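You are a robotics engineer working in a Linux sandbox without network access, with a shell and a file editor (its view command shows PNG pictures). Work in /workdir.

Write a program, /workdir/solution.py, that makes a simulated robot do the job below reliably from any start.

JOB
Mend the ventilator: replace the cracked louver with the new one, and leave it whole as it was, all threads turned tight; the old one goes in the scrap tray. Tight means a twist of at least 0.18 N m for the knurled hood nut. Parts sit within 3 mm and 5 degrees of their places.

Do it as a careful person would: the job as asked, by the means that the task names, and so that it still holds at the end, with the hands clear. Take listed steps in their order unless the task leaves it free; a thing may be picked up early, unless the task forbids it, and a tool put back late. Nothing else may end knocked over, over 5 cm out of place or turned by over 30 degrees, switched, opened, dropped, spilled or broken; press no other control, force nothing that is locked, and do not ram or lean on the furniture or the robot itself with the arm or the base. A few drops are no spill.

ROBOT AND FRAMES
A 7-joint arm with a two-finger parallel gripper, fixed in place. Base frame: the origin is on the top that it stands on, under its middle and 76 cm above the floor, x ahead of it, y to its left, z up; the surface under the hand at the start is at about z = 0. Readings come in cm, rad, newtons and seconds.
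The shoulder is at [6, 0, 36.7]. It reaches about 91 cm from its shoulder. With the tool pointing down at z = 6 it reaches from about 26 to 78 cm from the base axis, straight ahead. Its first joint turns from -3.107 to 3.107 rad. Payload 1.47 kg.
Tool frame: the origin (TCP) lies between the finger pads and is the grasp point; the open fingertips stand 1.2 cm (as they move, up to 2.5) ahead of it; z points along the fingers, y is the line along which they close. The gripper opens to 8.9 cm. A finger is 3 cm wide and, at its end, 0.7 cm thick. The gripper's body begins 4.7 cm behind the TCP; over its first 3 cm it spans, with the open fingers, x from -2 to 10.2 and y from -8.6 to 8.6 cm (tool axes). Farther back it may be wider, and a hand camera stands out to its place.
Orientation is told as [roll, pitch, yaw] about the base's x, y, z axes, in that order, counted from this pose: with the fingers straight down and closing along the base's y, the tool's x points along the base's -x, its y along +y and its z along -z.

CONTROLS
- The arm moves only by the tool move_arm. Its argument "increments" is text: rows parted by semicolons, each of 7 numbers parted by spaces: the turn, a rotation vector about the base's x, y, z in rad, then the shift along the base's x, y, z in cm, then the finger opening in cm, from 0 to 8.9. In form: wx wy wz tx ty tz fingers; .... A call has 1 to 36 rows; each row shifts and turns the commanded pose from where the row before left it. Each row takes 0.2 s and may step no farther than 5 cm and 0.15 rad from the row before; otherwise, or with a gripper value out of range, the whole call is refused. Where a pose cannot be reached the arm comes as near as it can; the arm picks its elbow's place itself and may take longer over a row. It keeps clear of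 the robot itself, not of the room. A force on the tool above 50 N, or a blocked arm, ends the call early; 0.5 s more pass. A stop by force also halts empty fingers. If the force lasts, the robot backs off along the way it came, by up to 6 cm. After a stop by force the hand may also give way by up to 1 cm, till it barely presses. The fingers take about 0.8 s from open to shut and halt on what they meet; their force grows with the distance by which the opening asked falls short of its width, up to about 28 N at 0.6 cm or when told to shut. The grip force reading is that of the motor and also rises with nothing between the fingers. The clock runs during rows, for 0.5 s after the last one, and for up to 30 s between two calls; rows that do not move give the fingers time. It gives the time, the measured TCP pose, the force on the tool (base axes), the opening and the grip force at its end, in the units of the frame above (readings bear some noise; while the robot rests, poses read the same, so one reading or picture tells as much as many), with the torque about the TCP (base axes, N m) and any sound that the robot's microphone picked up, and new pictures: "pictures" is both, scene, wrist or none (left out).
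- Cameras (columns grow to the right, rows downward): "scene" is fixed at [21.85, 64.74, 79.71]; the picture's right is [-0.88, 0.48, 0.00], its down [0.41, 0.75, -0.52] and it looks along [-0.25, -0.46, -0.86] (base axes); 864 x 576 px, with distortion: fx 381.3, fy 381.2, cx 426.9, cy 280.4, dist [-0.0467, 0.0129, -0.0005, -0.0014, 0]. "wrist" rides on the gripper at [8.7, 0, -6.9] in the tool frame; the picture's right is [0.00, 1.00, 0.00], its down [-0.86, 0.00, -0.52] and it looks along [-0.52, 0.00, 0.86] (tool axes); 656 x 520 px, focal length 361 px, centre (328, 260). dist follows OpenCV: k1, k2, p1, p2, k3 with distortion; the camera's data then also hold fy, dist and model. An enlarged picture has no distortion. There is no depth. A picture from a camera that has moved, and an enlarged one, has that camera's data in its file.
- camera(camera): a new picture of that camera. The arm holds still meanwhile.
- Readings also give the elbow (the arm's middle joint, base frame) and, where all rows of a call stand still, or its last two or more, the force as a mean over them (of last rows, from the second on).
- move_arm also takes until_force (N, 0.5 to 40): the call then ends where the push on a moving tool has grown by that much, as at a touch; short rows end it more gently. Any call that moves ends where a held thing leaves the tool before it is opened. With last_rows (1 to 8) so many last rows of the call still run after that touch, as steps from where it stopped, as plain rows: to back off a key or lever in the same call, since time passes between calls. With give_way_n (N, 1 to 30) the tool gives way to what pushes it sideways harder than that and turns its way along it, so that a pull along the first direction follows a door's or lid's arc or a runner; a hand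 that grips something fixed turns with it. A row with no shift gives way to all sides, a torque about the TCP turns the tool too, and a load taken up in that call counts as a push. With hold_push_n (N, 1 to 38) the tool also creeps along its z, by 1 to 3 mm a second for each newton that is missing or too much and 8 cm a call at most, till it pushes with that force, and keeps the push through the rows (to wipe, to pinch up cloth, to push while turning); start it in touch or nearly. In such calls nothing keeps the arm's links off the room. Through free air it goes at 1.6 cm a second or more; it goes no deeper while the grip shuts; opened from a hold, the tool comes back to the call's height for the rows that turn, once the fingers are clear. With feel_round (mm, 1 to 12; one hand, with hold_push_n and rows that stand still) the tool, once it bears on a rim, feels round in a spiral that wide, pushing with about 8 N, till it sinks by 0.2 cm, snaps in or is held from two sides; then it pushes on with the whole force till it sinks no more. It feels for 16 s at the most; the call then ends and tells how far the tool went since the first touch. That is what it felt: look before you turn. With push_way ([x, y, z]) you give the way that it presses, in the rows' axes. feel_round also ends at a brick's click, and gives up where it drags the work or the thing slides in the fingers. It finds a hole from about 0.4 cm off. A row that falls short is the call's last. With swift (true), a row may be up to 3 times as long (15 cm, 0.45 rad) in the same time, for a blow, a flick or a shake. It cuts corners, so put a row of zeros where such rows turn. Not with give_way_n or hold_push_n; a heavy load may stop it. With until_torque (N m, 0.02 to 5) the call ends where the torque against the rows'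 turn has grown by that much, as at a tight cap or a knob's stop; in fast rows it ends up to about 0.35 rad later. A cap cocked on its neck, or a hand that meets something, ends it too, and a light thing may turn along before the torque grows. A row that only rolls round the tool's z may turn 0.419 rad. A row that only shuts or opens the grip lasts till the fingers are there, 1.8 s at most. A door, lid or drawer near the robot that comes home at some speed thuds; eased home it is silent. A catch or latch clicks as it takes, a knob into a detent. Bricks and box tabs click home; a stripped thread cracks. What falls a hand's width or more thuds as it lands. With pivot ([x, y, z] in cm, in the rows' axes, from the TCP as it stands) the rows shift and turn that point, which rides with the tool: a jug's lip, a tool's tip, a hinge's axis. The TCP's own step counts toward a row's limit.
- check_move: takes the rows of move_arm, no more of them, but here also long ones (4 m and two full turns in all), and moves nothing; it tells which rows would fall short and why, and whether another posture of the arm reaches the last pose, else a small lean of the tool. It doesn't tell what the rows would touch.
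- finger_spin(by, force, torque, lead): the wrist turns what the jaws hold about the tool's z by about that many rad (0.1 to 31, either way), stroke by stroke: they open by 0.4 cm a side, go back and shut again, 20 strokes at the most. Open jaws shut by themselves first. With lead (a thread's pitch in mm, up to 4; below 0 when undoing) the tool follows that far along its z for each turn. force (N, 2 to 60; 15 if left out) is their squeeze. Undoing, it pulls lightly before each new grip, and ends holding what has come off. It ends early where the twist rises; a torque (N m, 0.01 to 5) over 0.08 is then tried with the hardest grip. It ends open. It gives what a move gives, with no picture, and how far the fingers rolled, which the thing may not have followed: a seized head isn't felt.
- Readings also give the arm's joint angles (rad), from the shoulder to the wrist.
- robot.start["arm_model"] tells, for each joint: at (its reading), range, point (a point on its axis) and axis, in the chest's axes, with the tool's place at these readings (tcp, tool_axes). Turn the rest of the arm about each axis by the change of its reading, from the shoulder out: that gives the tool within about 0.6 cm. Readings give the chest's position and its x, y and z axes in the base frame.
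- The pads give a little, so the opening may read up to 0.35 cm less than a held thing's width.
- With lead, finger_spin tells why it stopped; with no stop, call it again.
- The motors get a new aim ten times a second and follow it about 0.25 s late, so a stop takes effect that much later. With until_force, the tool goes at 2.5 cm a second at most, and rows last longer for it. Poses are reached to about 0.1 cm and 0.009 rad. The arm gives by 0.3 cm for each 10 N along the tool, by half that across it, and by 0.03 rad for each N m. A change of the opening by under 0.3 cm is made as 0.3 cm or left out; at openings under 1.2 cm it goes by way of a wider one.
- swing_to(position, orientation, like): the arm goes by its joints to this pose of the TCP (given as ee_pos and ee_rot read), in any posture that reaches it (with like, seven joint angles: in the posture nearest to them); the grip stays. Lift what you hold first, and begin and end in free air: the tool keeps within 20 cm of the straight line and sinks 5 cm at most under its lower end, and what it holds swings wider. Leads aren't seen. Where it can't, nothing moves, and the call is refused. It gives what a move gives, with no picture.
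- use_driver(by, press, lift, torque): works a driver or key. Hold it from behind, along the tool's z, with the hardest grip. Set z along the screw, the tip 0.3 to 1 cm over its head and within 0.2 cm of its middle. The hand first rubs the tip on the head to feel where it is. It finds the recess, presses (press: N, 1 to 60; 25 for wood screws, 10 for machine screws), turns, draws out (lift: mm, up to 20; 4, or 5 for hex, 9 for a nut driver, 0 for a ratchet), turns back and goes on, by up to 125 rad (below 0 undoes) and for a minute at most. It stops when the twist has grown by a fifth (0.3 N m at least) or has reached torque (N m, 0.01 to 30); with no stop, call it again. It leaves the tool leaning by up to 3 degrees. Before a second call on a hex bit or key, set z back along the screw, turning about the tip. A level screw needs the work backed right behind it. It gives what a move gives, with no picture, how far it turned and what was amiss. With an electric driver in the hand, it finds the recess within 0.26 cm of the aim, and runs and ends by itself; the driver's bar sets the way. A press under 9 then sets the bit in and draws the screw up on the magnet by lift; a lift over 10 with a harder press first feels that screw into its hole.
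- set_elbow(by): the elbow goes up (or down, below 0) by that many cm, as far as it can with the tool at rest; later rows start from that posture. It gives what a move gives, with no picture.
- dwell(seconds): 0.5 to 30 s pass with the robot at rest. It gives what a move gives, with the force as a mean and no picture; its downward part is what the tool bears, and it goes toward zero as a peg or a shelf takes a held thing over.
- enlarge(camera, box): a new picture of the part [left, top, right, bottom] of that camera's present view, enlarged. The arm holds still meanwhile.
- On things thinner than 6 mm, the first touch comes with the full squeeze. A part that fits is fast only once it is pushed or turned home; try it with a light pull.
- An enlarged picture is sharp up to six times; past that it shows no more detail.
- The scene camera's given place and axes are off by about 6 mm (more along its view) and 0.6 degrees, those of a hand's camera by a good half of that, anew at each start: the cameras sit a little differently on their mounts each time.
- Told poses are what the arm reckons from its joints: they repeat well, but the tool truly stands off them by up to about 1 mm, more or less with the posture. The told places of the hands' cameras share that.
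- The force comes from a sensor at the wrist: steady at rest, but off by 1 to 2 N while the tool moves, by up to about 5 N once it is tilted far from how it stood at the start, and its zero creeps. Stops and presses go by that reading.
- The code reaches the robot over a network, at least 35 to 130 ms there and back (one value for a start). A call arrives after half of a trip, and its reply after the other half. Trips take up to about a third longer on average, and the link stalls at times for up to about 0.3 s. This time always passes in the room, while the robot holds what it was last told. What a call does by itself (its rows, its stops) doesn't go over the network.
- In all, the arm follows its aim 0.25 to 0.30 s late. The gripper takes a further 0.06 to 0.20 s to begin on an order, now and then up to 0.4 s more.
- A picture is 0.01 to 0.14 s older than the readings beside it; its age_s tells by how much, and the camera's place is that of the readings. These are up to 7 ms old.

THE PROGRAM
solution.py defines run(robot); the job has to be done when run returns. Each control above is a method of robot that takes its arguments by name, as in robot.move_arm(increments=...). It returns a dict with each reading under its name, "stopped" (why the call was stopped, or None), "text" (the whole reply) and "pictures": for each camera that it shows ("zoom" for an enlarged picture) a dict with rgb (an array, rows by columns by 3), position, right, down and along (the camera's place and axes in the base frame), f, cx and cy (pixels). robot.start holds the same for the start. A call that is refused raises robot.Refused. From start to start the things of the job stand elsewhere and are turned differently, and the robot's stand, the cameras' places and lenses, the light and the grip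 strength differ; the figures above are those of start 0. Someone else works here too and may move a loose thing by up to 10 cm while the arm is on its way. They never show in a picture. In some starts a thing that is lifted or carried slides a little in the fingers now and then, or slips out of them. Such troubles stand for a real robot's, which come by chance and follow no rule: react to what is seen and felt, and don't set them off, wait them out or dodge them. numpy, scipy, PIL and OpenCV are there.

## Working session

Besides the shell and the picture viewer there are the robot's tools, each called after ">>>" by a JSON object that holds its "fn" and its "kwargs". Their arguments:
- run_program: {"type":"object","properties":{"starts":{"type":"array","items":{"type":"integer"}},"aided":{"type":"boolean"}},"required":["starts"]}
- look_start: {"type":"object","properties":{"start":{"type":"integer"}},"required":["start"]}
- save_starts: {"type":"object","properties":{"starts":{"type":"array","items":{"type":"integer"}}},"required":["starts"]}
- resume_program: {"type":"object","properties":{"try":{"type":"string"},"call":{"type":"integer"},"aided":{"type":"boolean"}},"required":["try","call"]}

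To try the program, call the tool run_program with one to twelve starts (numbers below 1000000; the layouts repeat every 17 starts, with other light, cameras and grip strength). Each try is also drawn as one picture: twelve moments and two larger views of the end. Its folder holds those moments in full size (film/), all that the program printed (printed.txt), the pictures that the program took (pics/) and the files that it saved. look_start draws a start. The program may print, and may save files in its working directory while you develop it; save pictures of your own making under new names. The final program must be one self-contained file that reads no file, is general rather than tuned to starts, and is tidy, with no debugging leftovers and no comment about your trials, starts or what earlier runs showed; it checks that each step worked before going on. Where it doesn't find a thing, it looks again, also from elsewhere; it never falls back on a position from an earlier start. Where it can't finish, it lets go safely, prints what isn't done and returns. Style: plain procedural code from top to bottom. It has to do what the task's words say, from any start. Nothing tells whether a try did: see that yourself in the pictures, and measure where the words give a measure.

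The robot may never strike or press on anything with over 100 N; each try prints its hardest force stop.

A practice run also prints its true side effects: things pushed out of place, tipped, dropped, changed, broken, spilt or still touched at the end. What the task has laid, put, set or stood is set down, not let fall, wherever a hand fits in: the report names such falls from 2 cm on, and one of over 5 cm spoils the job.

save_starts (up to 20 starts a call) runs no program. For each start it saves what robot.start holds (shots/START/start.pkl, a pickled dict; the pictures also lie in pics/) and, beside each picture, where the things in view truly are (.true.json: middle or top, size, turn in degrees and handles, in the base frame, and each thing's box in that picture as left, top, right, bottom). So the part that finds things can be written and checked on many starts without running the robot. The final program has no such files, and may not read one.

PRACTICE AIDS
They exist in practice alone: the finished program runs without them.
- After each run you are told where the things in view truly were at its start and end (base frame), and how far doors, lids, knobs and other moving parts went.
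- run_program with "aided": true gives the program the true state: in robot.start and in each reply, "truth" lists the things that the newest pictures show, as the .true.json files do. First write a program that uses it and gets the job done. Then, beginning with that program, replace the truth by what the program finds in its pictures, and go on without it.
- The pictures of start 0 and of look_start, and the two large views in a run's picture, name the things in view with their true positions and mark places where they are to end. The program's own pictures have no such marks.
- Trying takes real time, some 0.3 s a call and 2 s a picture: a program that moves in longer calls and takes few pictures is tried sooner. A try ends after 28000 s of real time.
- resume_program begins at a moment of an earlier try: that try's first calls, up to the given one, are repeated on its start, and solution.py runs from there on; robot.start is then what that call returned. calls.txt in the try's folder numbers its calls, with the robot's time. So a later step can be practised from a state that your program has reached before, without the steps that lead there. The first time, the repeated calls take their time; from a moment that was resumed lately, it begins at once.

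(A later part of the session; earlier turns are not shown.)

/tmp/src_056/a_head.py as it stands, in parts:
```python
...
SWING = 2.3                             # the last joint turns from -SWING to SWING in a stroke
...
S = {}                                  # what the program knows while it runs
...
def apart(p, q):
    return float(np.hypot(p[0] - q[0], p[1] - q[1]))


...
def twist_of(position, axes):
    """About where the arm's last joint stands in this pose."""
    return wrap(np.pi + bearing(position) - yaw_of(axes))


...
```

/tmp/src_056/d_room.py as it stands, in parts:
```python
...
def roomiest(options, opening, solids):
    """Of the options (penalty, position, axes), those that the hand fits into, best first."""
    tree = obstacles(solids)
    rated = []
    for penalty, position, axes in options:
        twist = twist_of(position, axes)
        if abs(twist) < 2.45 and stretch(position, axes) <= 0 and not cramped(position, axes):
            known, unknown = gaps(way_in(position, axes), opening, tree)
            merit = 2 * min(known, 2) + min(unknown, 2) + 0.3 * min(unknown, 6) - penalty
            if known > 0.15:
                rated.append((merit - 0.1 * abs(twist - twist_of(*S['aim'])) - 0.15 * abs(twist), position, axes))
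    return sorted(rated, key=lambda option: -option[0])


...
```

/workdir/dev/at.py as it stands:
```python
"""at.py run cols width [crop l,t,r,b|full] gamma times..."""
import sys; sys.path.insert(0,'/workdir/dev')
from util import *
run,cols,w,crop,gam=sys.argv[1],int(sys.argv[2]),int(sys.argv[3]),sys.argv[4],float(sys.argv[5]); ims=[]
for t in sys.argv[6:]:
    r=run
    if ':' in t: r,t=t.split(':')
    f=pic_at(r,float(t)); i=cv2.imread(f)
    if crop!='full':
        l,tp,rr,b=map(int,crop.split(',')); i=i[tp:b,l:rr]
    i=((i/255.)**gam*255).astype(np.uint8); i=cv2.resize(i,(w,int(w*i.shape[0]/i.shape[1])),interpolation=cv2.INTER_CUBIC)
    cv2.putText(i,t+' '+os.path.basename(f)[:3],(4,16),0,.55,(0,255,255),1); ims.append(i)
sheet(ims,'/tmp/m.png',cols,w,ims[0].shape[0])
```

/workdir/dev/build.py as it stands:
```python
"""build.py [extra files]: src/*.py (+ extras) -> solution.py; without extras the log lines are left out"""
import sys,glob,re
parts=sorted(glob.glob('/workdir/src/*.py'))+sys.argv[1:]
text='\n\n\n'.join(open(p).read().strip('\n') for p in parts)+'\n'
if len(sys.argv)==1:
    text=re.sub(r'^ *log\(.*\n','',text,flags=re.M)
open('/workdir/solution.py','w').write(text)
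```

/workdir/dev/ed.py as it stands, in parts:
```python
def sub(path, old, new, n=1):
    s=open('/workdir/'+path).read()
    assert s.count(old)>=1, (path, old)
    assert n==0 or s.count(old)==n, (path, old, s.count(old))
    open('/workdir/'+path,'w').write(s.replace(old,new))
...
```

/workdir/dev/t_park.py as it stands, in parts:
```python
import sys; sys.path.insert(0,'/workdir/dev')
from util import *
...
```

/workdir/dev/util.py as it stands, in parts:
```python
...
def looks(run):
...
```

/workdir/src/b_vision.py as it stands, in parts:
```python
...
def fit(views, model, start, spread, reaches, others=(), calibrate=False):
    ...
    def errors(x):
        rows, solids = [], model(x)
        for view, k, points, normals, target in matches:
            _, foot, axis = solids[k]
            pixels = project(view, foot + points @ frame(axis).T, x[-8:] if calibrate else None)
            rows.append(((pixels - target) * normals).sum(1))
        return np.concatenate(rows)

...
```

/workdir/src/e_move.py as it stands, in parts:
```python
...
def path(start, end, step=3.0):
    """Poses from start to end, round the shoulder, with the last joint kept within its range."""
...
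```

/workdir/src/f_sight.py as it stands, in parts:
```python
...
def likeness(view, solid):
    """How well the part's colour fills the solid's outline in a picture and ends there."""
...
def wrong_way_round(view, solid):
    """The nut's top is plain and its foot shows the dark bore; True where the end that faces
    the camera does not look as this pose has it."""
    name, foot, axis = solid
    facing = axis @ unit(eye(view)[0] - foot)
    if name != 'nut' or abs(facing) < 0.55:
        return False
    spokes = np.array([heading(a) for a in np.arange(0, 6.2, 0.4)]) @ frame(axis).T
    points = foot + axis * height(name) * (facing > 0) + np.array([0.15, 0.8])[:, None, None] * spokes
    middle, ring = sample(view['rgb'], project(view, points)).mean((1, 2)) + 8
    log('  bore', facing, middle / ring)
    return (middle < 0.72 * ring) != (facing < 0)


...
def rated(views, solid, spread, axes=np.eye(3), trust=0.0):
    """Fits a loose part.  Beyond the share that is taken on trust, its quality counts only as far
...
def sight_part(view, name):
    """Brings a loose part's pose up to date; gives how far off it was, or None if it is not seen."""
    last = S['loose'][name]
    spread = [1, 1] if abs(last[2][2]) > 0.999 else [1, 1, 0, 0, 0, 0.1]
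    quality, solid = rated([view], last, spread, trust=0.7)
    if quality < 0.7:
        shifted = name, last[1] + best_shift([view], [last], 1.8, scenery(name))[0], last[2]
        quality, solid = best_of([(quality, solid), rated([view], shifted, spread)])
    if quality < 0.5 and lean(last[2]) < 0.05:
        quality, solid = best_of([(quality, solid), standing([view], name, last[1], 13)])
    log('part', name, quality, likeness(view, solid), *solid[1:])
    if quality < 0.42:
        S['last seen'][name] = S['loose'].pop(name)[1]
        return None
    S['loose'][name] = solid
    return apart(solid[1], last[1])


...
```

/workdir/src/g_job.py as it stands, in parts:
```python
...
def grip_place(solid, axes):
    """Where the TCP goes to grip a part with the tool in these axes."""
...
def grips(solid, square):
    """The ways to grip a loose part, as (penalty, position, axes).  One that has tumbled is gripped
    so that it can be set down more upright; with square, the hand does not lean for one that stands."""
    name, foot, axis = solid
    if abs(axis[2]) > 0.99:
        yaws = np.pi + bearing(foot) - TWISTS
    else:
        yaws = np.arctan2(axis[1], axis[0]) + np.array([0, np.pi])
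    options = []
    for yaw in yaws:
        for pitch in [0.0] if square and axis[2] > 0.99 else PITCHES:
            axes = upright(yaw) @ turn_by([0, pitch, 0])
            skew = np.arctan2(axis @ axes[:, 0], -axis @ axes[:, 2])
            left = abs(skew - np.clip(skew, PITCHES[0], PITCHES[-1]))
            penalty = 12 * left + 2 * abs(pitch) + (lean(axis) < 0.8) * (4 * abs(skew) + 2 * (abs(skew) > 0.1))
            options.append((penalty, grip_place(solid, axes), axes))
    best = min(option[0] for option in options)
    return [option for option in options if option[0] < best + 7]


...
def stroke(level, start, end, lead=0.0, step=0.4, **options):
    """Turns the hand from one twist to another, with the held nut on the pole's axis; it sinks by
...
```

>>> {"fn": "run_program", "kwargs": {"starts": [146,147,148,149,150,151,152,153,154,155,156,157]}}

```text
start 146: the program ran to its end; ended at 471 s after 245 calls; force stops 0; side effects: none; picture: runs/056_start146/film.png
truly, at the start (base frame, cm): cover pole middle [52.3, -17.8, 9.9], turned 179.0 degrees; louver middle [48.8, 10.4, 1.7], turned 41.0 degrees; rain hood middle [52.3, -17.8, 16.9], turned 179.0 degrees; knurled hood nut middle [52.3, -17.8, 19.7], turned 179.0 degrees; scrap tray top [68.5, -14.0, 0.4], turned 180.0 degrees; cover pole leaflet middle [20.6, -27.2, 13.3], turned -166.0 degrees
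truly, at the end (base frame, cm): cover pole middle [52.4, -17.8, 9.9], turned 178.0 degrees; rain hood middle [52.5, -17.8, 16.9], turned 175.0 degrees; knurled hood nut middle [52.4, -17.8, 19.7], turned 13.0 degrees; cracked louver middle [68.6, -14.0, 2.1], turned 143.0 degrees; scrap tray top [68.5, -14.0, 0.4], turned 180.0 degrees; scrap tray middle [68.5, -14.0, 1.4], turned 180.0 degrees; cover pole leaflet middle [20.6, -27.2, 13.3], turned -166.0 degrees
The ventilator is mended.

start 147: the program ran to its end; ended at 445 s after 212 calls; force stops 0; side effects: none; picture: runs/056_start147/film.png
truly, at the start (base frame, cm): cover pole middle [53.2, 16.3, 9.9], turned -120.0 degrees; louver middle [27.0, 21.9, 1.7], turned -7.0 degrees; rain hood middle [53.2, 16.3, 16.9], turned -120.0 degrees; knurled hood nut middle [53.2, 16.3, 19.7], turned -120.0 degrees; cracked louver middle [53.2, 16.3, 14.2], turned -120.0 degrees; scrap tray top [61.9, 35.0, 0.4], turned -135.0 degrees
truly, at the end (base frame, cm): cover pole middle [53.3, 16.3, 9.9], turned -121.0 degrees; rain hood middle [53.3, 16.3, 16.9], turned -120.0 degrees; knurled hood nut middle [53.3, 16.3, 19.7], turned 71.0 degrees; cracked louver middle [61.9, 35.1, 2.1], turned -150.0 degrees; scrap tray top [61.9, 35.0, 0.4], turned -135.0 degrees; scrap tray middle [61.9, 35.0, 1.4], turned -135.0 degrees
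The ventilator is mended.

start 148: the program ran to its end; ended at 450 s after 217 calls; force stops 0; side effects: none; picture: runs/056_start148/film.png
truly, at the start (base frame, cm): cover pole middle [49.3, 21.9, 9.9], turned -120.0 degrees; louver middle [28.1, 21.7, 1.7], turned -66.0 degrees; rain hood middle [49.3, 21.9, 16.9], turned -120.0 degrees; knurled hood nut middle [49.3, 21.9, 19.7], turned -120.0 degrees; cracked louver middle [49.3, 21.9, 14.2], turned -120.0 degrees; scrap tray top [54.8, 42.1, 0.4], turned -135.0 degrees
truly, at the end (base frame, cm): cover pole middle [49.3, 22.0, 9.9], turned -120.0 degrees; louver middle [49.3, 22.0, 14.2], turned -84.0 degrees; rain hood middle [49.3, 22.0, 16.9], turned -120.0 degrees; knurled hood nut middle [49.3, 22.0, 19.7], turned 76.0 degrees; cracked louver middle [54.7, 42.1, 2.1], turned -157.0 degrees; scrap tray top [54.8, 42.1, 0.4], turned -135.0 degrees; scrap tray middle [54.8, 42.1, 1.4], turned -135.0 degrees
The ventilator is mended.

start 149: the program ran to its end; ended at 447 s after 220 calls; force stops 0; side effects: none; picture: runs/056_start149/film.png
truly, at the start (base frame, cm): cover pole middle [44.4, 27.8, 9.9], turned -105.0 degrees; louver middle [24.4, 38.9, 1.7], turned 22.0 degrees; rain hood middle [44.4, 27.8, 16.9], turned -105.0 degrees; knurled hood nut middle [44.4, 27.8, 19.7], turned -105.0 degrees; cracked louver middle [44.4, 27.8, 14.2], turned -105.0 degrees; scrap tray top [58.3, 45.6, 0.4], turned -135.0 degrees
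truly, at the end (base frame, cm): cover pole middle [44.5, 27.9, 9.9], turned -105.0 degrees; louver middle [44.5, 27.9, 14.2], turned -8.0 degrees; rain hood middle [44.4, 27.9, 16.9], turned -95.0 degrees; knurled hood nut middle [44.5, 27.9, 19.7], turned 85.0 degrees; cracked louver middle [58.2, 45.7, 2.1], turned -152.0 degrees; scrap tray top [58.3, 45.6, 0.4], turned -135.0 degrees; scrap tray middle [58.3, 45.6, 1.4], turned -135.0 degrees
The ventilator is mended.

start 150: the program ran to its end; ended at 452 s after 223 calls; force stops 0; side effects: none; picture: runs/056_start150/film.png
truly, at the start (base frame, cm): cover pole middle [45.4, 34.9, 9.9], turned -144.0 degrees; louver middle [31.5, 24.6, 1.7], turned -180.0 degrees; rain hood middle [45.4, 34.9, 16.9], turned -144.0 degrees; knurled hood nut middle [45.4, 34.9, 19.7], turned -144.0 degrees; cracked louver middle [45.4, 34.9, 14.2], turned -144.0 degrees; scrap tray top [58.3, 45.6, 0.4], turned -135.0 degrees
truly, at the end (base frame, cm): cover pole middle [45.4, 34.9, 9.9], turned -144.0 degrees; louver middle [45.4, 34.9, 14.2], turned -149.0 degrees; rain hood middle [45.3, 34.9, 16.9], turned -144.0 degrees; knurled hood nut middle [45.4, 34.9, 19.7], turned 52.0 degrees; cracked louver middle [58.2, 45.8, 2.1], turned 164.0 degrees; scrap tray top [58.3, 45.6, 0.4], turned -135.0 degrees; scrap tray middle [58.3, 45.6, 1.4], turned -135.0 degrees
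Trying again: the nut is not where it was
The ventilator is mended.

start 151: the program ran to its end; ended at 497 s after 243 calls; force stops 0; side effects: none; picture: runs/056_start151/film.png
truly, at the start (base frame, cm): cover pole middle [41.6, 33.2, 9.9], turned -136.0 degrees; louver middle [23.2, 38.4, 1.7], turned 145.0 degrees; rain hood middle [41.6, 33.2, 16.9], turned -136.0 degrees; knurled hood nut middle [41.6, 33.2, 19.7], turned -136.0 degrees; cracked louver middle [41.6, 33.2, 14.2], turned -136.0 degrees; scrap tray top [58.3, 45.6, 0.4], turned -135.0 degrees
truly, at the end (base frame, cm): cover pole middle [41.7, 33.3, 9.9], turned -136.0 degrees; louver middle [41.7, 33.3, 14.2], turned -153.0 degrees; rain hood middle [41.7, 33.3, 16.9], turned -164.0 degrees; knurled hood nut middle [41.7, 33.3, 19.7], turned 80.0 degrees; cracked louver middle [58.3, 45.8, 2.1], turned 162.0 degrees; scrap tray top [58.3, 45.6, 0.4], turned -135.0 degrees; scrap tray middle [58.3, 45.6, 1.4], turned -135.0 degrees; cover pole leaflet middle [36.4, -0.7, 13.3], turned -130.0 degrees
Trying again: the hood left the fingers
The ventilator is mended.

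start 152: the program ran to its end; ended at 453 s after 214 calls; force stops 0; side effects: none; picture: runs/056_start152/film.png
truly, at the start (base frame, cm): cover pole middle [51.1, 29.5, 9.9], turned -118.0 degrees; louver middle [35.3, 24.2, 1.7], turned -139.0 degrees; rain hood middle [51.1, 29.5, 16.9], turned -118.0 degrees; knurled hood nut middle [51.1, 29.5, 19.7], turned -118.0 degrees; cracked louver middle [51.1, 29.5, 14.2], turned -118.0 degrees; scrap tray top [58.3, 45.6, 0.4], turned -135.0 degrees
truly, at the end (base frame, cm): cover pole middle [51.1, 29.5, 9.9], turned -118.0 degrees; rain hood middle [51.2, 29.6, 16.9], turned -118.0 degrees; knurled hood nut middle [51.1, 29.5, 19.7], turned 75.0 degrees; cracked louver middle [58.1, 45.7, 2.1], turned -162.0 degrees; scrap tray top [58.3, 45.6, 0.4], turned -135.0 degrees; scrap tray middle [58.3, 45.6, 1.4], turned -135.0 degrees
The ventilator is mended.

start 153: the program ran to its end; ended at 468 s after 226 calls; force stops 0; side effects: none; picture: runs/056_start153/film.png
truly, at the start (base frame, cm): cover pole middle [54.7, 26.6, 9.9], turned -140.0 degrees; louver middle [36.0, 36.2, 1.7], turned -143.0 degrees; rain hood middle [54.8, 26.6, 16.9], turned -140.0 degrees; knurled hood nut middle [54.7, 26.6, 19.7], turned -140.0 degrees; cracked louver middle [54.8, 26.6, 14.2], turned -140.0 degrees; scrap tray top [58.3, 45.6, 0.4], turned -135.0 degrees; cover pole leaflet middle [28.9, -10.9, 13.3], turned -128.0 degrees
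truly, at the end (base frame, cm): cover pole middle [54.8, 26.7, 9.9], turned -140.0 degrees; rain hood middle [54.8, 26.7, 16.9], turned -133.0 degrees; knurled hood nut middle [54.8, 26.7, 19.7], turned 48.0 degrees; cracked louver middle [58.3, 45.7, 2.1], turned -179.0 degrees; scrap tray top [58.3, 45.6, 0.4], turned -135.0 degrees; scrap tray middle [58.3, 45.6, 1.4], turned -135.0 degrees; blue canvas swatch middle [74.0, 5.4, 1.5], turned 135.0 degrees
Trying again: the fingers missed the hood
Trying again: the hood is not where it was
The ventilator is mended.

start 154: the program ran to its end; ended at 556 s after 270 calls; force stops 0; side effects: none; picture: runs/056_start154/film.png
truly, at the start (base frame, cm): cover pole middle [33.8, -35.3, 9.9], turned 15.0 degrees; louver middle [56.9, -50.6, 1.7], turned 139.0 degrees; rain hood middle [33.8, -35.3, 16.9], turned 15.0 degrees; knurled hood nut middle [33.8, -35.3, 19.7], turned 15.0 degrees; cracked louver middle [33.8, -35.3, 14.2], turned 15.0 degrees; scrap tray top [16.5, -41.0, 0.4], turned 0.0 degrees
truly, at the end (base frame, cm): cover pole middle [33.7, -35.3, 9.9], turned 15.0 degrees; louver middle [33.7, -35.2, 14.2], turned 74.0 degrees; rain hood middle [33.7, -35.2, 16.9], turned 29.0 degrees; knurled hood nut middle [33.7, -35.3, 19.7], turned 109.0 degrees; cracked louver middle [16.5, -40.8, 2.1], turned 8.0 degrees; scrap tray top [16.5, -41.0, 0.4], turned 0.0 degrees; scrap tray middle [16.5, -41.0, 1.4], turned 0.0 degrees
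Trying again: the hood left the fingers
Trying again: the hood left the fingers
The ventilator is mended.

start 155: the program ran to its end; ended at 720 s after 341 calls; force stops 0; side effects: none; picture: runs/056_start155/film.png
truly, at the start (base frame, cm): cover pole middle [52.9, 24.8, 9.9], turned -130.0 degrees; louver middle [47.4, 40.0, 1.7], turned -58.0 degrees; rain hood middle [52.9, 24.8, 16.9], turned -130.0 degrees; knurled hood nut middle [52.9, 24.8, 19.7], turned -130.0 degrees; scrap tray top [58.3, 45.6, 0.4], turned -135.0 degrees; cover pole leaflet middle [31.5, -10.5, 13.3], turned -135.0 degrees
truly, at the end (base frame, cm): cover pole middle [52.9, 24.8, 9.9], turned -130.0 degrees; rain hood middle [52.9, 24.9, 16.9], turned -118.0 degrees; knurled hood nut middle [52.9, 24.8, 19.7], turned 38.0 degrees; cracked louver middle [58.5, 45.4, 2.1], turned -56.0 degrees; scrap tray top [58.3, 45.6, 0.4], turned -135.0 degrees; scrap tray middle [58.3, 45.6, 1.4], turned -135.0 degrees; blue canvas swatch middle [74.0, 5.4, 1.5], turned 135.0 degrees
Trying again: the hood left the fingers
Trying again: the nut left the fingers
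Trying again: the nut is not where it was
Trying again: the nut is not where it was
The ventilator is mended.

start 156: the program ran to its end; ended at 466 s after 222 calls; force stops 0; side effects: none; picture: runs/056_start156/film.png
truly, at the start (base frame, cm): cover pole middle [45.0, 25.2, 9.9], turned -126.0 degrees; louver middle [25.8, 17.6, 1.7], turned -16.0 degrees; rain hood middle [45.0, 25.2, 16.9], turned -126.0 degrees; knurled hood nut middle [45.0, 25.2, 19.7], turned -126.0 degrees; scrap tray top [61.9, 35.0, 0.4], turned -135.0 degrees
truly, at the end (base frame, cm): cover pole middle [45.1, 25.2, 9.9], turned -126.0 degrees; rain hood middle [45.1, 25.2, 16.9], turned -126.0 degrees; knurled hood nut middle [45.1, 25.2, 19.7], turned 67.0 degrees; cracked louver middle [61.8, 35.0, 2.1], turned -169.0 degrees; scrap tray top [61.9, 35.0, 0.4], turned -135.0 degrees; scrap tray middle [61.9, 35.0, 1.4], turned -135.0 degrees
The ventilator is mended.

start 157: the program ran to its end; ended at 529 s after 262 calls; force stops 0; side effects: none; picture: runs/056_start157/film.png
truly, at the start (base frame, cm): cover pole middle [56.0, 9.5, 9.9], turned -114.0 degrees; louver middle [45.3, 19.0, 1.7], turned 111.0 degrees; rain hood middle [56.0, 9.5, 16.9], turned -114.0 degrees; knurled hood nut middle [56.0, 9.5, 19.7], turned -114.0 degrees; cracked louver middle [56.0, 9.5, 14.2], turned -114.0 degrees; scrap tray top [58.3, 31.5, 0.4], turned -135.0 degrees; cover pole leaflet middle [28.5, -22.0, 13.3], turned -142.0 degrees
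truly, at the end (base frame, cm): cover pole middle [56.1, 9.5, 9.9], turned -114.0 degrees; rain hood middle [56.1, 9.6, 16.9], turned -104.0 degrees; knurled hood nut middle [56.1, 9.5, 19.7], turned -16.0 degrees; cracked louver middle [58.2, 31.6, 2.1], turned -144.0 degrees; scrap tray top [58.3, 31.5, 0.4], turned -135.0 degrees; scrap tray middle [58.3, 31.5, 1.4], turned -135.0 degrees; blue canvas swatch middle [74.0, -8.7, 1.5], turned 135.0 degrees; teal canvas swatch middle [80.0, -2.7, 1.5], turned 135.0 degrees; grey canvas swatch middle [68.0, -14.7, 1.5], turned 135.0 degrees; swatch rest middle [77.1, -5.7, 0.7], turned 135.0 degrees
Trying again: the new louver left the fingers
Trying again: the fingers missed the hood
Trying again: the hood is not where it was
The ventilator is mended.
```

```bash
cd /workdir; grep -H "SWING\|OUTWARD" runs/056*/log.txt; for s in 153 157; do echo == $s; grep -B3 -A8 "missed" runs/056_start$s/log.txt | cut -c1-200; done; echo; for d in runs/056*; do echo $d $(grep " tight " $d/log.txt | tail -3 | awk '{print $3}') $(python3 -c "
import json
J=[json.loads(l)['joints'] for l in open('$d/looks.txt')]
print([round(max(abs(j[k]) for j in J),1) for k in (0,2,4,6)])"); done; grep -v "bore\|free\|singly\|held?" runs/056_start155/log.txt | sed -n '/nut left/,$p' | cut -c1-200 | head -50
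```

```text
runs/056_start155/log.txt:561 SWING [1.83 -0.52 -0.89 2.17 -0.41 1.33 0.36] None
== 153
276 on rod new louver 0.80 1.00 12.49
276 STEP hood install
283 part hood 0.81 0.99 [22.03 42.01 0.00] [0.00 0.00 1.00]
291 TROUBLE the fingers missed the hood [22.02 42.04 4.28] 5.79 
296 part hood 0.78 0.98 [30.94 42.04 0.00] [0.00 0.00 1.00]
296 TROUBLE the hood is not where it was [22.00 41.98 9.30] 5.84 
301 part hood 0.86 0.99 [30.88 42.06 0.00] [0.00 0.00 1.00]
308   held? 0.76 0.78 [-0.01 -0.00 4.27] [0.00 0.00 -1.00]
308   held? 0.76 0.77 [-0.01 0.00 4.27] [0.00 0.00 -1.00]
308 held hood 0.76 [-0.03 0.00 4.29] [0.00 0.00 -1.00]
314   held? 0.70 0.72 [-0.00 -0.00 4.26] [0.00 0.00 -1.00]
314   held? 0.70 0.72 [-0.00 -0.00 4.26] [0.00 0.00 -1.00]
== 157
337 on rod new louver 0.92 1.00 12.65
337 STEP hood install
344 part hood 0.96 0.99 [40.03 43.99 0.00] [0.00 0.00 1.00]
352 TROUBLE the fingers missed the hood [40.01 43.95 4.33] 5.83 
356 part hood 0.79 0.99 [46.84 40.81 0.00] [0.00 0.00 1.00]
356 TROUBLE the hood is not where it was [39.96 43.99 9.35] 5.83 
360 part hood 0.92 0.99 [46.79 40.83 0.00] [0.00 0.00 1.00]
368   held? 0.57 0.56 [-0.01 0.00 4.28] [0.00 0.00 -1.00]
368   held? 0.57 0.70 [0.06 0.00 4.22] [0.00 0.00 -1.00]
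368   held? 0.70 0.75 [0.07 0.00 4.22] [-0.00 -0.00 -1.00]
368 held hood 0.70 [0.06 0.00 4.22] [0.00 0.00 -1.00]
374   held? 0.76 0.75 [0.06 -0.00 4.23] [0.00 0.00 -1.00]

runs/056_start146 0.26 0.31 0.42 [1.2, 1.1, 0.7, 2.3]
runs/056_start147 0.34 0.38 0.41 [0.6, 0.5, 0.4, 2.3]
runs/056_start148 0.28 0.31 0.34 [0.8, 0.5, 0.4, 2.3]
runs/056_start149 0.28 0.33 0.40 [0.7, 0.7, 0.4, 2.3]
runs/056_start150 0.29 0.34 0.32 [1.1, 0.7, 0.3, 2.3]
runs/056_start151 0.31 0.35 0.43 [1.0, 0.7, 0.4, 2.3]
runs/056_start152 0.31 0.31 0.39 [1.0, 0.6, 0.3, 2.3]
runs/056_start153 0.32 0.30 0.32 [1.3, 0.9, 0.5, 2.5]
runs/056_start154 0.30 0.32 0.37 [1.6, 0.6, 0.5, 2.3]
runs/056_start155 0.24 0.34 0.32 [2.9, 2.0, 1.4, 2.3]
runs/056_start156 0.22 0.35 0.36 [0.6, 0.6, 0.3, 2.3]
runs/056_start157 0.31 0.38 0.36 [0.7, 0.7, 0.6, 2.3]
382 TROUBLE the nut left the fingers [40.22 32.56 26.01] 0.00 stopped in row 11: the held thing left the tool; the commanded pose is now the measured one
400 pole [52.90 24.76 -0.04 0.07] 0.84
400 on rod nut 0.29 -0.34 19.45
400 on rod nut 0.38 -0.96 17.69
400 on rod nut 0.09 -0.92 19.07
400 spots [[1.05 53.00 59.00 0.00] [0.86 8.00 20.00 0.00] [0.32 47.00 24.50 0.00] [0.21 48.50 28.50 0.00] [0.52 80.50 23.00 0.00] [0.55 45.00 -11.50 0.00] [0.20 56.00 29.50 0.00] [0.16 49.50 22.00 12.
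413 tumbled nut [[0.58 53.20 59.40 0.90 0.00 0.00 -1.00] [0.54 53.30 59.40 1.70 -0.38 0.59 0.71] [0.53 53.40 59.20 1.70 -0.29 -0.64 0.71] [0.49 53.30 59.40 1.70 -0.60 -0.37 0.71] [0.47 53.30 59.40 1.7
420 part nut 0.38 0.36 [53.23 59.36 2.55] [-0.03 0.04 -1.00]
420 TROUBLE the nut is not where it was [48.47 57.89 6.26] 6.01 
439 spots [[0.95 53.00 59.00 0.00] [0.31 53.00 28.50 12.50] [0.19 58.00 25.50 0.00] [0.20 48.00 22.00 0.00] [0.20 54.50 18.50 0.00] [0.07 52.00 31.00 0.00] [0.06 48.50 29.00 0.00] [0.05 56.00 30.00 0.
451 tumbled nut [[0.64 53.30 59.40 0.90 0.00 0.00 -1.00] [0.44 53.10 59.40 1.70 -0.57 -0.42 0.71] [0.41 53.10 59.50 1.70 -1.00 0.04 0.00] [0.40 53.30 59.40 1.70 0.63 -0.32 0.71] [0.39 53.30 59.40 1.70
458 part nut 0.32 0.39 [53.34 59.40 2.30] [0.00 0.00 -1.00]
458 TROUBLE the nut is not where it was [50.07 55.47 6.13] 6.01 
478 spots [[0.96 53.00 59.00 0.00] [0.32 49.00 26.50 12.50] [0.17 58.00 25.50 0.00] [0.20 48.00 22.00 0.00] [0.08 51.50 31.00 0.00] [0.21 54.50 18.00 0.00] [0.06 56.00 30.00 0.00] [0.06 48.00 28.50 0.
491 tumbled nut [[0.61 53.30 59.40 0.90 0.00 0.00 -1.00] [0.51 53.30 59.40 1.70 -0.33 0.63 0.71] [0.50 53.20 59.50 1.70 0.00 0.71 0.71] [0.49 53.40 59.20 1.70 0.08 -0.70 0.71] [0.44 53.30 59.40 1.70 -
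498 part nut 0.47 0.71 [53.33 59.40 2.30] [0.00 0.00 -1.00]
505 held nut 0.93 [0.46 -0.00 0.93] [-0.75 0.00 0.66]
510 park [34.00 26.00 0.00] True
516 set down nut 0.07
526 tumbled nut [[0.70 34.10 26.10 1.70 -0.71 -0.70 0.00] [0.69 34.10 26.10 1.70 -0.72 -0.70 0.00] [0.60 34.20 26.10 1.70 0.62 0.78 0.00] [0.56 34.10 26.10 1.70 0.84 0.55 0.00] [0.46 34.20 26.20 1.70 
533 part nut 0.77 0.88 [35.06 27.06 1.66] [-0.72 -0.69 0.00]
541 held nut 0.95 [0.65 0.00 2.74] [-0.83 0.00 -0.56]
545 park [34.00 26.00 0.00] True
551 set down nut -0.19
561 SWING [1.83 -0.52 -0.89 2.17 -0.41 1.33 0.36] None
570 tumbled nut [[1.00 35.00 26.90 1.40 0.00 0.00 1.00] [0.56 35.10 26.80 1.70 0.43 -0.56 0.71] [0.52 35.10 27.00 1.70 0.35 0.62 0.71] [0.50 35.20 27.10 1.70 -0.83 -0.56 0.00] [0.48 35.10 27.00 1.70 0
575 part nut 0.98 0.95 [34.98 26.95 0.00] [0.00 0.00 1.00]
582 held nut 0.90 [0.06 0.00 2.78] [-0.00 0.00 -1.00]
588 held nut 0.62 [0.06 0.00 2.33] [-0.00 -0.00 -1.00]
588 pole [52.92 24.78 -0.05 0.04] 0.89
594 find rod nut [0.00 0.00] 0.05
596 pull 0.00 [-0.70 -0.10 -0.50] True
597 stroke 0.10 [-0.50 -0.20 -0.10] 21.58 19.20
600 pole [52.90 24.77 -0.01 0.01] 0.80
600 on rod nut 0.59 0.95 19.19
607 stroke 0.09 [-1.10 -1.10 3.70] 21.89 19.10
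620 stroke 0.07 [-2.30 -1.70 5.10] 21.70 19.01
632 stroke 0.06 [-1.60 -0.10 5.00] 21.60 18.92
638 pole [52.91 24.77 -0.03 0.09] 0.81
638 on rod nut 0.61 0.96 18.91
644 stroke 0.04 [-3.10 -1.40 5.10] 21.58 18.82
656 stroke 0.04 [-2.30 -1.70 4.90] 21.45 18.73
668 stroke 0.04 [-1.00 1.70 4.50] 21.36 18.64
674 pole [52.91 24.79 -0.03 0.09] 0.78
674 on rod nut 0.51 0.99 18.65
683 stroke 0.04 [-3.10 -0.90 5.00] 21.28 18.56
698 stroke 0.04 [-2.80 -1.70 5.60] 21.19 18.50
710 tight 0.16 -1.38 21.23 [-1.60 -1.30 4.10] 3.40 28.20
711 tight 0.22 -1.33 21.23 [-1.80 -1.80 4.30] 3.40 28.00
712 tight 0.26 -1.28 21.23 [-3.10 -2.20 6.30] 3.40 27.70
```

```bash
cd /workdir && python3 dev/at.py 056_start155 3 520 full 0.7 409 413 420 458 498 505
```

```text
(no output)
```

View /tmp/m.png

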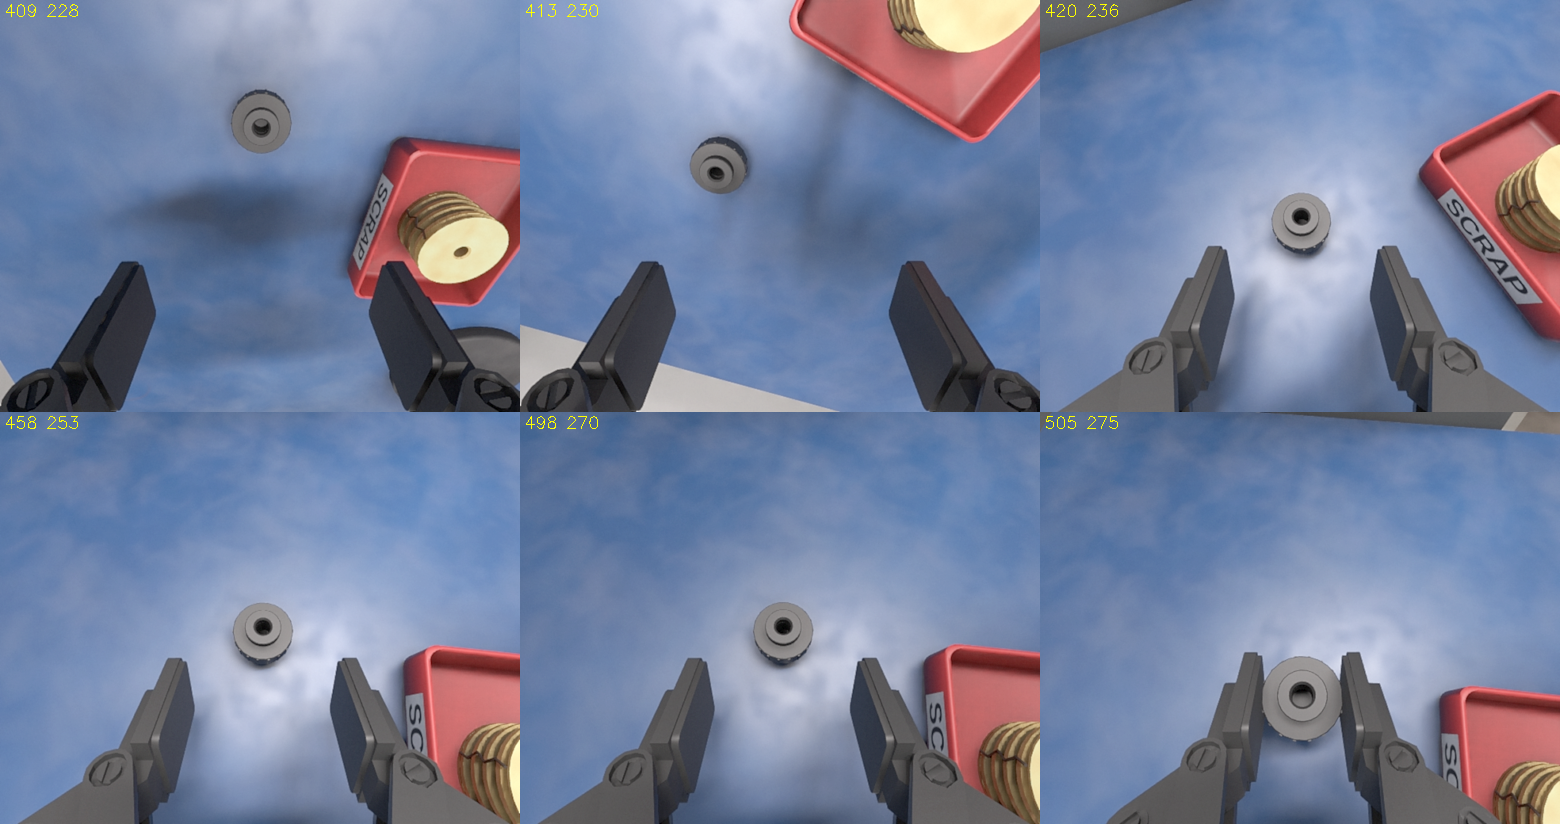

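```bash
cd /workdir && grep -H " part " runs/0[3-5]*/log.txt | awk '{q=($3=="hood"||$3=="nut")?$4:$5; if (q<0.5) print}' | cut -c1-140
```

```text
runs/031_start1/log.txt:461 part nut 0.03 0.54 [32.18 -38.94 2.86] [-0.90 -0.44 0.00]
runs/031_start1/log.txt:559 part nut 0.34 0.32 [30.62 -53.75 0.00] [0.00 0.00 1.00]
runs/031_start1/log.txt:574 part nut 0.44 0.94 [30.54 -53.80 0.00] [0.00 0.00 1.00]
runs/031_start1/log.txt:650 part nut 0.43 0.90 [31.37 -55.57 0.00] [0.00 0.00 1.00]
runs/031_start1/log.txt:655 part nut 0.30 0.94 [31.58 -55.83 0.00] [0.00 0.00 1.00]
runs/031_start14/log.txt:257 part nut 0.09 0.11 [33.38 49.81 0.00] [0.00 0.00 1.00]
runs/031_start9/log.txt:249 part nut 0.49 0.89 [37.29 37.47 1.62] [-0.98 0.17 0.06]
runs/041_start125/log.txt:282 part nut 0.02 0.04 [53.76 40.29 0.00] [0.00 0.00 1.00]
runs/042_start12/log.txt:117 part new louver 0.42 0.40 [38.51 36.49 2.70] [-0.99 -0.14 0.00]
runs/042_start12/log.txt:157 part new louver 0.35 0.36 [38.53 36.50 2.70] [-0.99 -0.15 0.00]
runs/042_start12/log.txt:197 part new louver 0.36 0.39 [38.49 36.49 2.70] [-0.99 -0.14 0.00]
runs/042_start12/log.txt:236 part new louver 0.36 0.37 [38.53 36.47 2.70] [-0.99 -0.15 -0.00]
runs/042_start12/log.txt:275 part new louver 0.36 0.39 [38.54 36.48 2.70] [-0.99 -0.15 0.00]
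runs/042_start12/log.txt:314 part new louver 0.37 0.37 [38.50 36.48 2.70] [-0.99 -0.14 -0.00]
runs/042_start12/log.txt:353 part new louver 0.39 0.38 [38.49 36.49 2.70] [-0.99 -0.15 0.00]
runs/042_start12/log.txt:392 part new louver 0.42 0.40 [38.49 36.49 2.70] [-0.99 -0.14 0.00]
runs/042_start12/log.txt:432 part new louver 0.39 0.38 [38.49 36.48 2.70] [-0.99 -0.14 0.00]
runs/042_start12/log.txt:471 part new louver 0.41 0.39 [38.53 36.46 2.70] [-0.99 -0.14 0.00]
runs/042_start4/log.txt:66 part new louver 0.00 0.00 [43.43 17.49 3.40] [0.00 0.00 -1.00]
runs/042_start4/log.txt:257 part new louver 0.38 0.57 [39.98 19.97 3.40] [0.00 0.00 -1.00]
runs/042_start4/log.txt:304 part new louver 0.34 0.54 [39.95 19.95 3.40] [0.00 0.00 -1.00]
runs/044_start144/log.txt:240 part new louver 0.49 0.66 [22.61 47.61 0.00] [0.00 0.00 1.00]
runs/045_start3/log.txt:641 part nut 0.43 0.61 [28.15 33.57 0.00] [0.00 0.00 1.00]
runs/045_start7/log.txt:269 part nut 0.31 0.07 [59.95 7.98 0.00] [0.00 0.00 1.00]
runs/051_start14/log.txt:491 part cracked louver 0.39 0.79 [33.26 43.81 2.70] [-0.03 1.00 0.00]
runs/051_start15/log.txt:446 part hood 0.23 0.78 [51.66 31.91 3.20] [0.00 0.00 -1.00]
runs/051_start7/log.txt:213 part nut 0.42 0.69 [59.61 3.55 1.66] [-1.00 0.01 0.00]
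runs/056_start155/log.txt:420 part nut 0.38 0.36 [53.23 59.36 2.55] [-0.03 0.04 -1.00]
runs/056_start155/log.txt:458 part nut 0.32 0.39 [53.34 59.40 2.30] [0.00 0.00 -1.00]
runs/056_start155/log.txt:498 part nut 0.47 0.71 [53.33 59.40 2.30] [0.00 0.00 -1.00]
```

```bash
cd /workdir && python3 - <<'EOF'
import json,glob
for d in sorted(glob.glob('runs/056*'))[:6]:
    L=[json.loads(l) for l in open(d+'/looks.txt')]
    print(d,[(round(l['t']),[round(x) for x in l['ee_pos']],round(l['joints'][6],1)) for l in L if l['held']=='nut'])
EOF
awk '$2>155 && $2<190' runs/056_start148/calls.txt | tr '\n' ';'; grep -v "held?" runs/056_start148/log.txt | awk '$1>150 && $1<190' | cut -c1-100; grep -h "on the floor" runs/0[0-4]*/printed.txt | head
```

```text
runs/056_start146 [(152, [52, -18, 26], -2.1), (159, [44, -2, 15], 0.2), (330, [44, -2, 8], 0.1), (336, [52, -18, 26], -2.2)]
runs/056_start147 [(158, [53, 16, 26], -2.2), (165, [40, 30, 15], 0.2), (314, [40, 30, 8], 0.1), (320, [53, 16, 26], -2.2)]
runs/056_start148 [(161, [49, 22, 26], -2.2), (167, [36, 36, 15], 0.2), (316, [36, 36, 8], 0.2), (322, [49, 22, 26], -2.2)]
runs/056_start149 [(160, [44, 28, 26], -2.2), (166, [36, 44, 15], 0.2), (310, [36, 44, 8], 0.2), (316, [44, 28, 26], -2.1)]
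runs/056_start150 [(159, [45, 35, 26], -2.2), (165, [30, 46, 15], 0.1), (319, [32, 54, 8], 0.2), (325, [45, 35, 26], -2.1)]
runs/056_start151 [(157, [42, 33, 26], -2.2), (165, [32, 48, 15], 0.9), (361, [32, 48, 8], 1.3), (369, [42, 33, 26], -2.1)]
66 156.0 s move_arm;67 158.0 s move_arm;68 159.0 s move_arm;69 160.1 s move_arm;70 160.9 s move_arm;71 166.5 s move_arm;72 167.3 s move_arm;73 168.6 s move_arm;74 170.8 s move_arm;75 172.5 s move_arm;76 174.1 s move_arm;77 175.6 s move_arm;78 176.4 s move_arm;79 179.9 s move_arm;80 180.7 s move_arm;81 181.6 s move_arm;82 183.8 s move_arm;83 185.9 s move_arm;84 188.7 s move_arm;85 189.7 s move_arm;158 pull 0.42 [0.60 -0.20 -0.40] False
161 held nut 0.77 [-0.00 -0.00 2.83] [-0.00 -0.00 -1.00]
167 park [36.00 36.00 0.00] True
172 set down nut -0.02
176   bore 0.87 1.03
176 part nut 0.77 0.96 [36.06 36.02 0.00] [0.00 0.00 1.00]
176 STEP hood set_aside
181 pole [49.29 22.00 0.02 -0.02] 0.88
```

```bash
cd /workdir && cat > /tmp/e.py <<'EOF'
import sys; sys.path.insert(0,'/workdir/dev')
from ed import *
sub('src/f_sight.py','''    if quality < 0.42:
        S['last seen'][name] = S['loose'].pop(name)[1]
        return None
    S['loose'][name] = solid
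    return apart(solid[1], last[1])''','''    off = apart(solid[1], last[1])
    if quality < (0.3 if off < 0.25 and likeness(view, solid) > 0.25 else 0.42):
        S['last seen'][name] = S['loose'].pop(name)[1]
        return None
    S['loose'][name] = solid
    return off''')
sub('src/g_job.py','''    name, foot, axis = solid
    if abs(axis[2]) > 0.99:''','''    _, foot, axis = solid
    if abs(axis[2]) > 0.99:''')
EOF
python3 /tmp/e.py; cat dev/t_choose.py | head -50; cat dev/t_park.py | head -40
```

```text
import sys; sys.path.insert(0,'/workdir/dev')
from util import *
import pickle,gzip
np.set_printoptions(suppress=True,precision=2,linewidth=200)
g=lib(); S=g['S']; globals().update({k:v for k,v in g.items() if not k.startswith('__')})
run,t,name=sys.argv[1],int(sys.argv[2]),sys.argv[3]
S.update(pickle.load(gzip.open(f'/workdir/runs/{run}/ck_{t:04d}.pkl'))); S['clutter']=None
print(S['loose'],S['pole'],S['tray'])
tree=obstacles(scenery(name))
for m,p,a in roomiest(grips(S['loose'][name]),spread_for(name),scenery(name))[:5]:
    print('%.2f'%m,p,a[:,2],'twist %.2f'%twist_of(p,a),np.array(gaps(way_in(p,a),spread_for(name),tree)))
for pen,p,a in grips(S['loose'][name]):
    if abs(a[2,2])>0.999:
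        c,r=map(np.concatenate,zip(*[hand_balls(*x,spread_for(name)) for x in way_in(p,a)]))
        d=from_clutter(c)-r
        print('twist %.2f'%twist_of(p,a),'%.1f'%pen,np.array(gaps(way_in(p,a),spread_for(name),tree)),c[d.argmin()],cramped(p,a),'%.1f'%stretch(p,a))
from_clutter(np.zeros((1,3)))
taken=S['clutter']<=0
top=np.where(taken.any(2),taken.shape[2]-taken[:,:,::-1].argmax(2),0)
im=cv2.applyColorMap((top*15).astype(np.uint8),cv2.COLORMAP_JET); im=cv2.resize(im,None,fx=6,fy=6,interpolation=cv2.INTER_NEAREST)
def px(p): return int((p[1]+90)/1.5*6+3),int((p[0]+75)/1.5*6+3)
for n,s in list(S['loose'].items())+[('pole',(0,S['pole'])),('base',(0,SHOULDER))]: cv2.circle(im,px(s[1]),8,(255,255,255),2); cv2.putText(im,n,px(s[1]),0,.5,(255,255,255))
cv2.imwrite('/tmp/m.png',im)
import sys; sys.path.insert(0,'/workdir/dev')
from util import *
import pickle,gzip,time
np.set_printoptions(suppress=True,precision=1,linewidth=200)
g=lib(); S=g['S']; globals().update({k:v for k,v in g.items() if not k.startswith('__')})
for run in sys.argv[1:]:
    cks=sorted(glob.glob(f'/workdir/runs/{run}/ck_*.pkl'))
    for ck,name in zip(cks,['nut','hood',None,'new louver']):
        if not name: continue
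        S.update(pickle.load(gzip.open(ck))); S['clutter']=None
        t=time.time(); f=sorted(parking_places(name),key=lambda x:x[0]); t=time.time()-t
        pen,p=f[0]; b=roomiest(grips((name,p,UP)),spread_for(name),scenery(name))[0]
        print(run,name,len(f),[('%.1f'%a,*p[:2].tolist()) for a,p in f[:3]],'regrip lean %.2f'%lean(-b[2][:,2]),'%.1fs'%t, 'first lean %.2f'%lean(-roomiest(grips(S['loose'][name]),spread_for(name),scenery(name))[0][2][:,2]) if name=='new louver' else '')
```

```bash
cd /workdir && cat > /tmp/e.py <<'EOF'
import sys; sys.path.insert(0,'/workdir/dev')
from ed import *
sub('src/d_room.py','''            merit = 2 * min(known, 2) + min(unknown, 2) + 0.3 * min(unknown, 6) - penalty
            if known > 0.15:
                rated.append((merit - 0.1 * abs(twist - twist_of(*S['aim'])) - 0.15 * abs(twist), position, axes))
''','''            merit = 2 * min(known, 2) + min(unknown, 2) + 0.3 * min(unknown, 6) - penalty
            effort = (0.3 if S['held'] else 0.1) * abs(twist - twist_of(*S['aim'])) + 0.15 * abs(twist)
            if known > 0.15:
                rated.append((merit - effort, position, axes))
''')
sub('src/g_job.py','''    _, foot, axis = solid
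    if abs(axis[2]) > 0.99:''','''    name, foot, axis = solid
    if abs(axis[2]) > 0.99:''')
sub('src/g_job.py','''            options.append((penalty, grip_place(solid, axes), axes))
    best''','''            if name == 'nut' and axis[2] > 0.99:
                penalty += 0.4 * abs(twist_of(foot, axes) + SWING)
            options.append((penalty, grip_place(solid, axes), axes))
    best''')
sub('src/g_job.py','''    so that it can be set down more upright; with square, the hand does not lean for one that stands."""''','''    so that it can be set down more upright; with square, the hand does not lean for one that stands.
    The nut is best taken with the wrist already turned back for its first stroke."""''')
EOF
python3 /tmp/e.py; python3 dev/build.py dev/log.py
```

```text
(no output)
```

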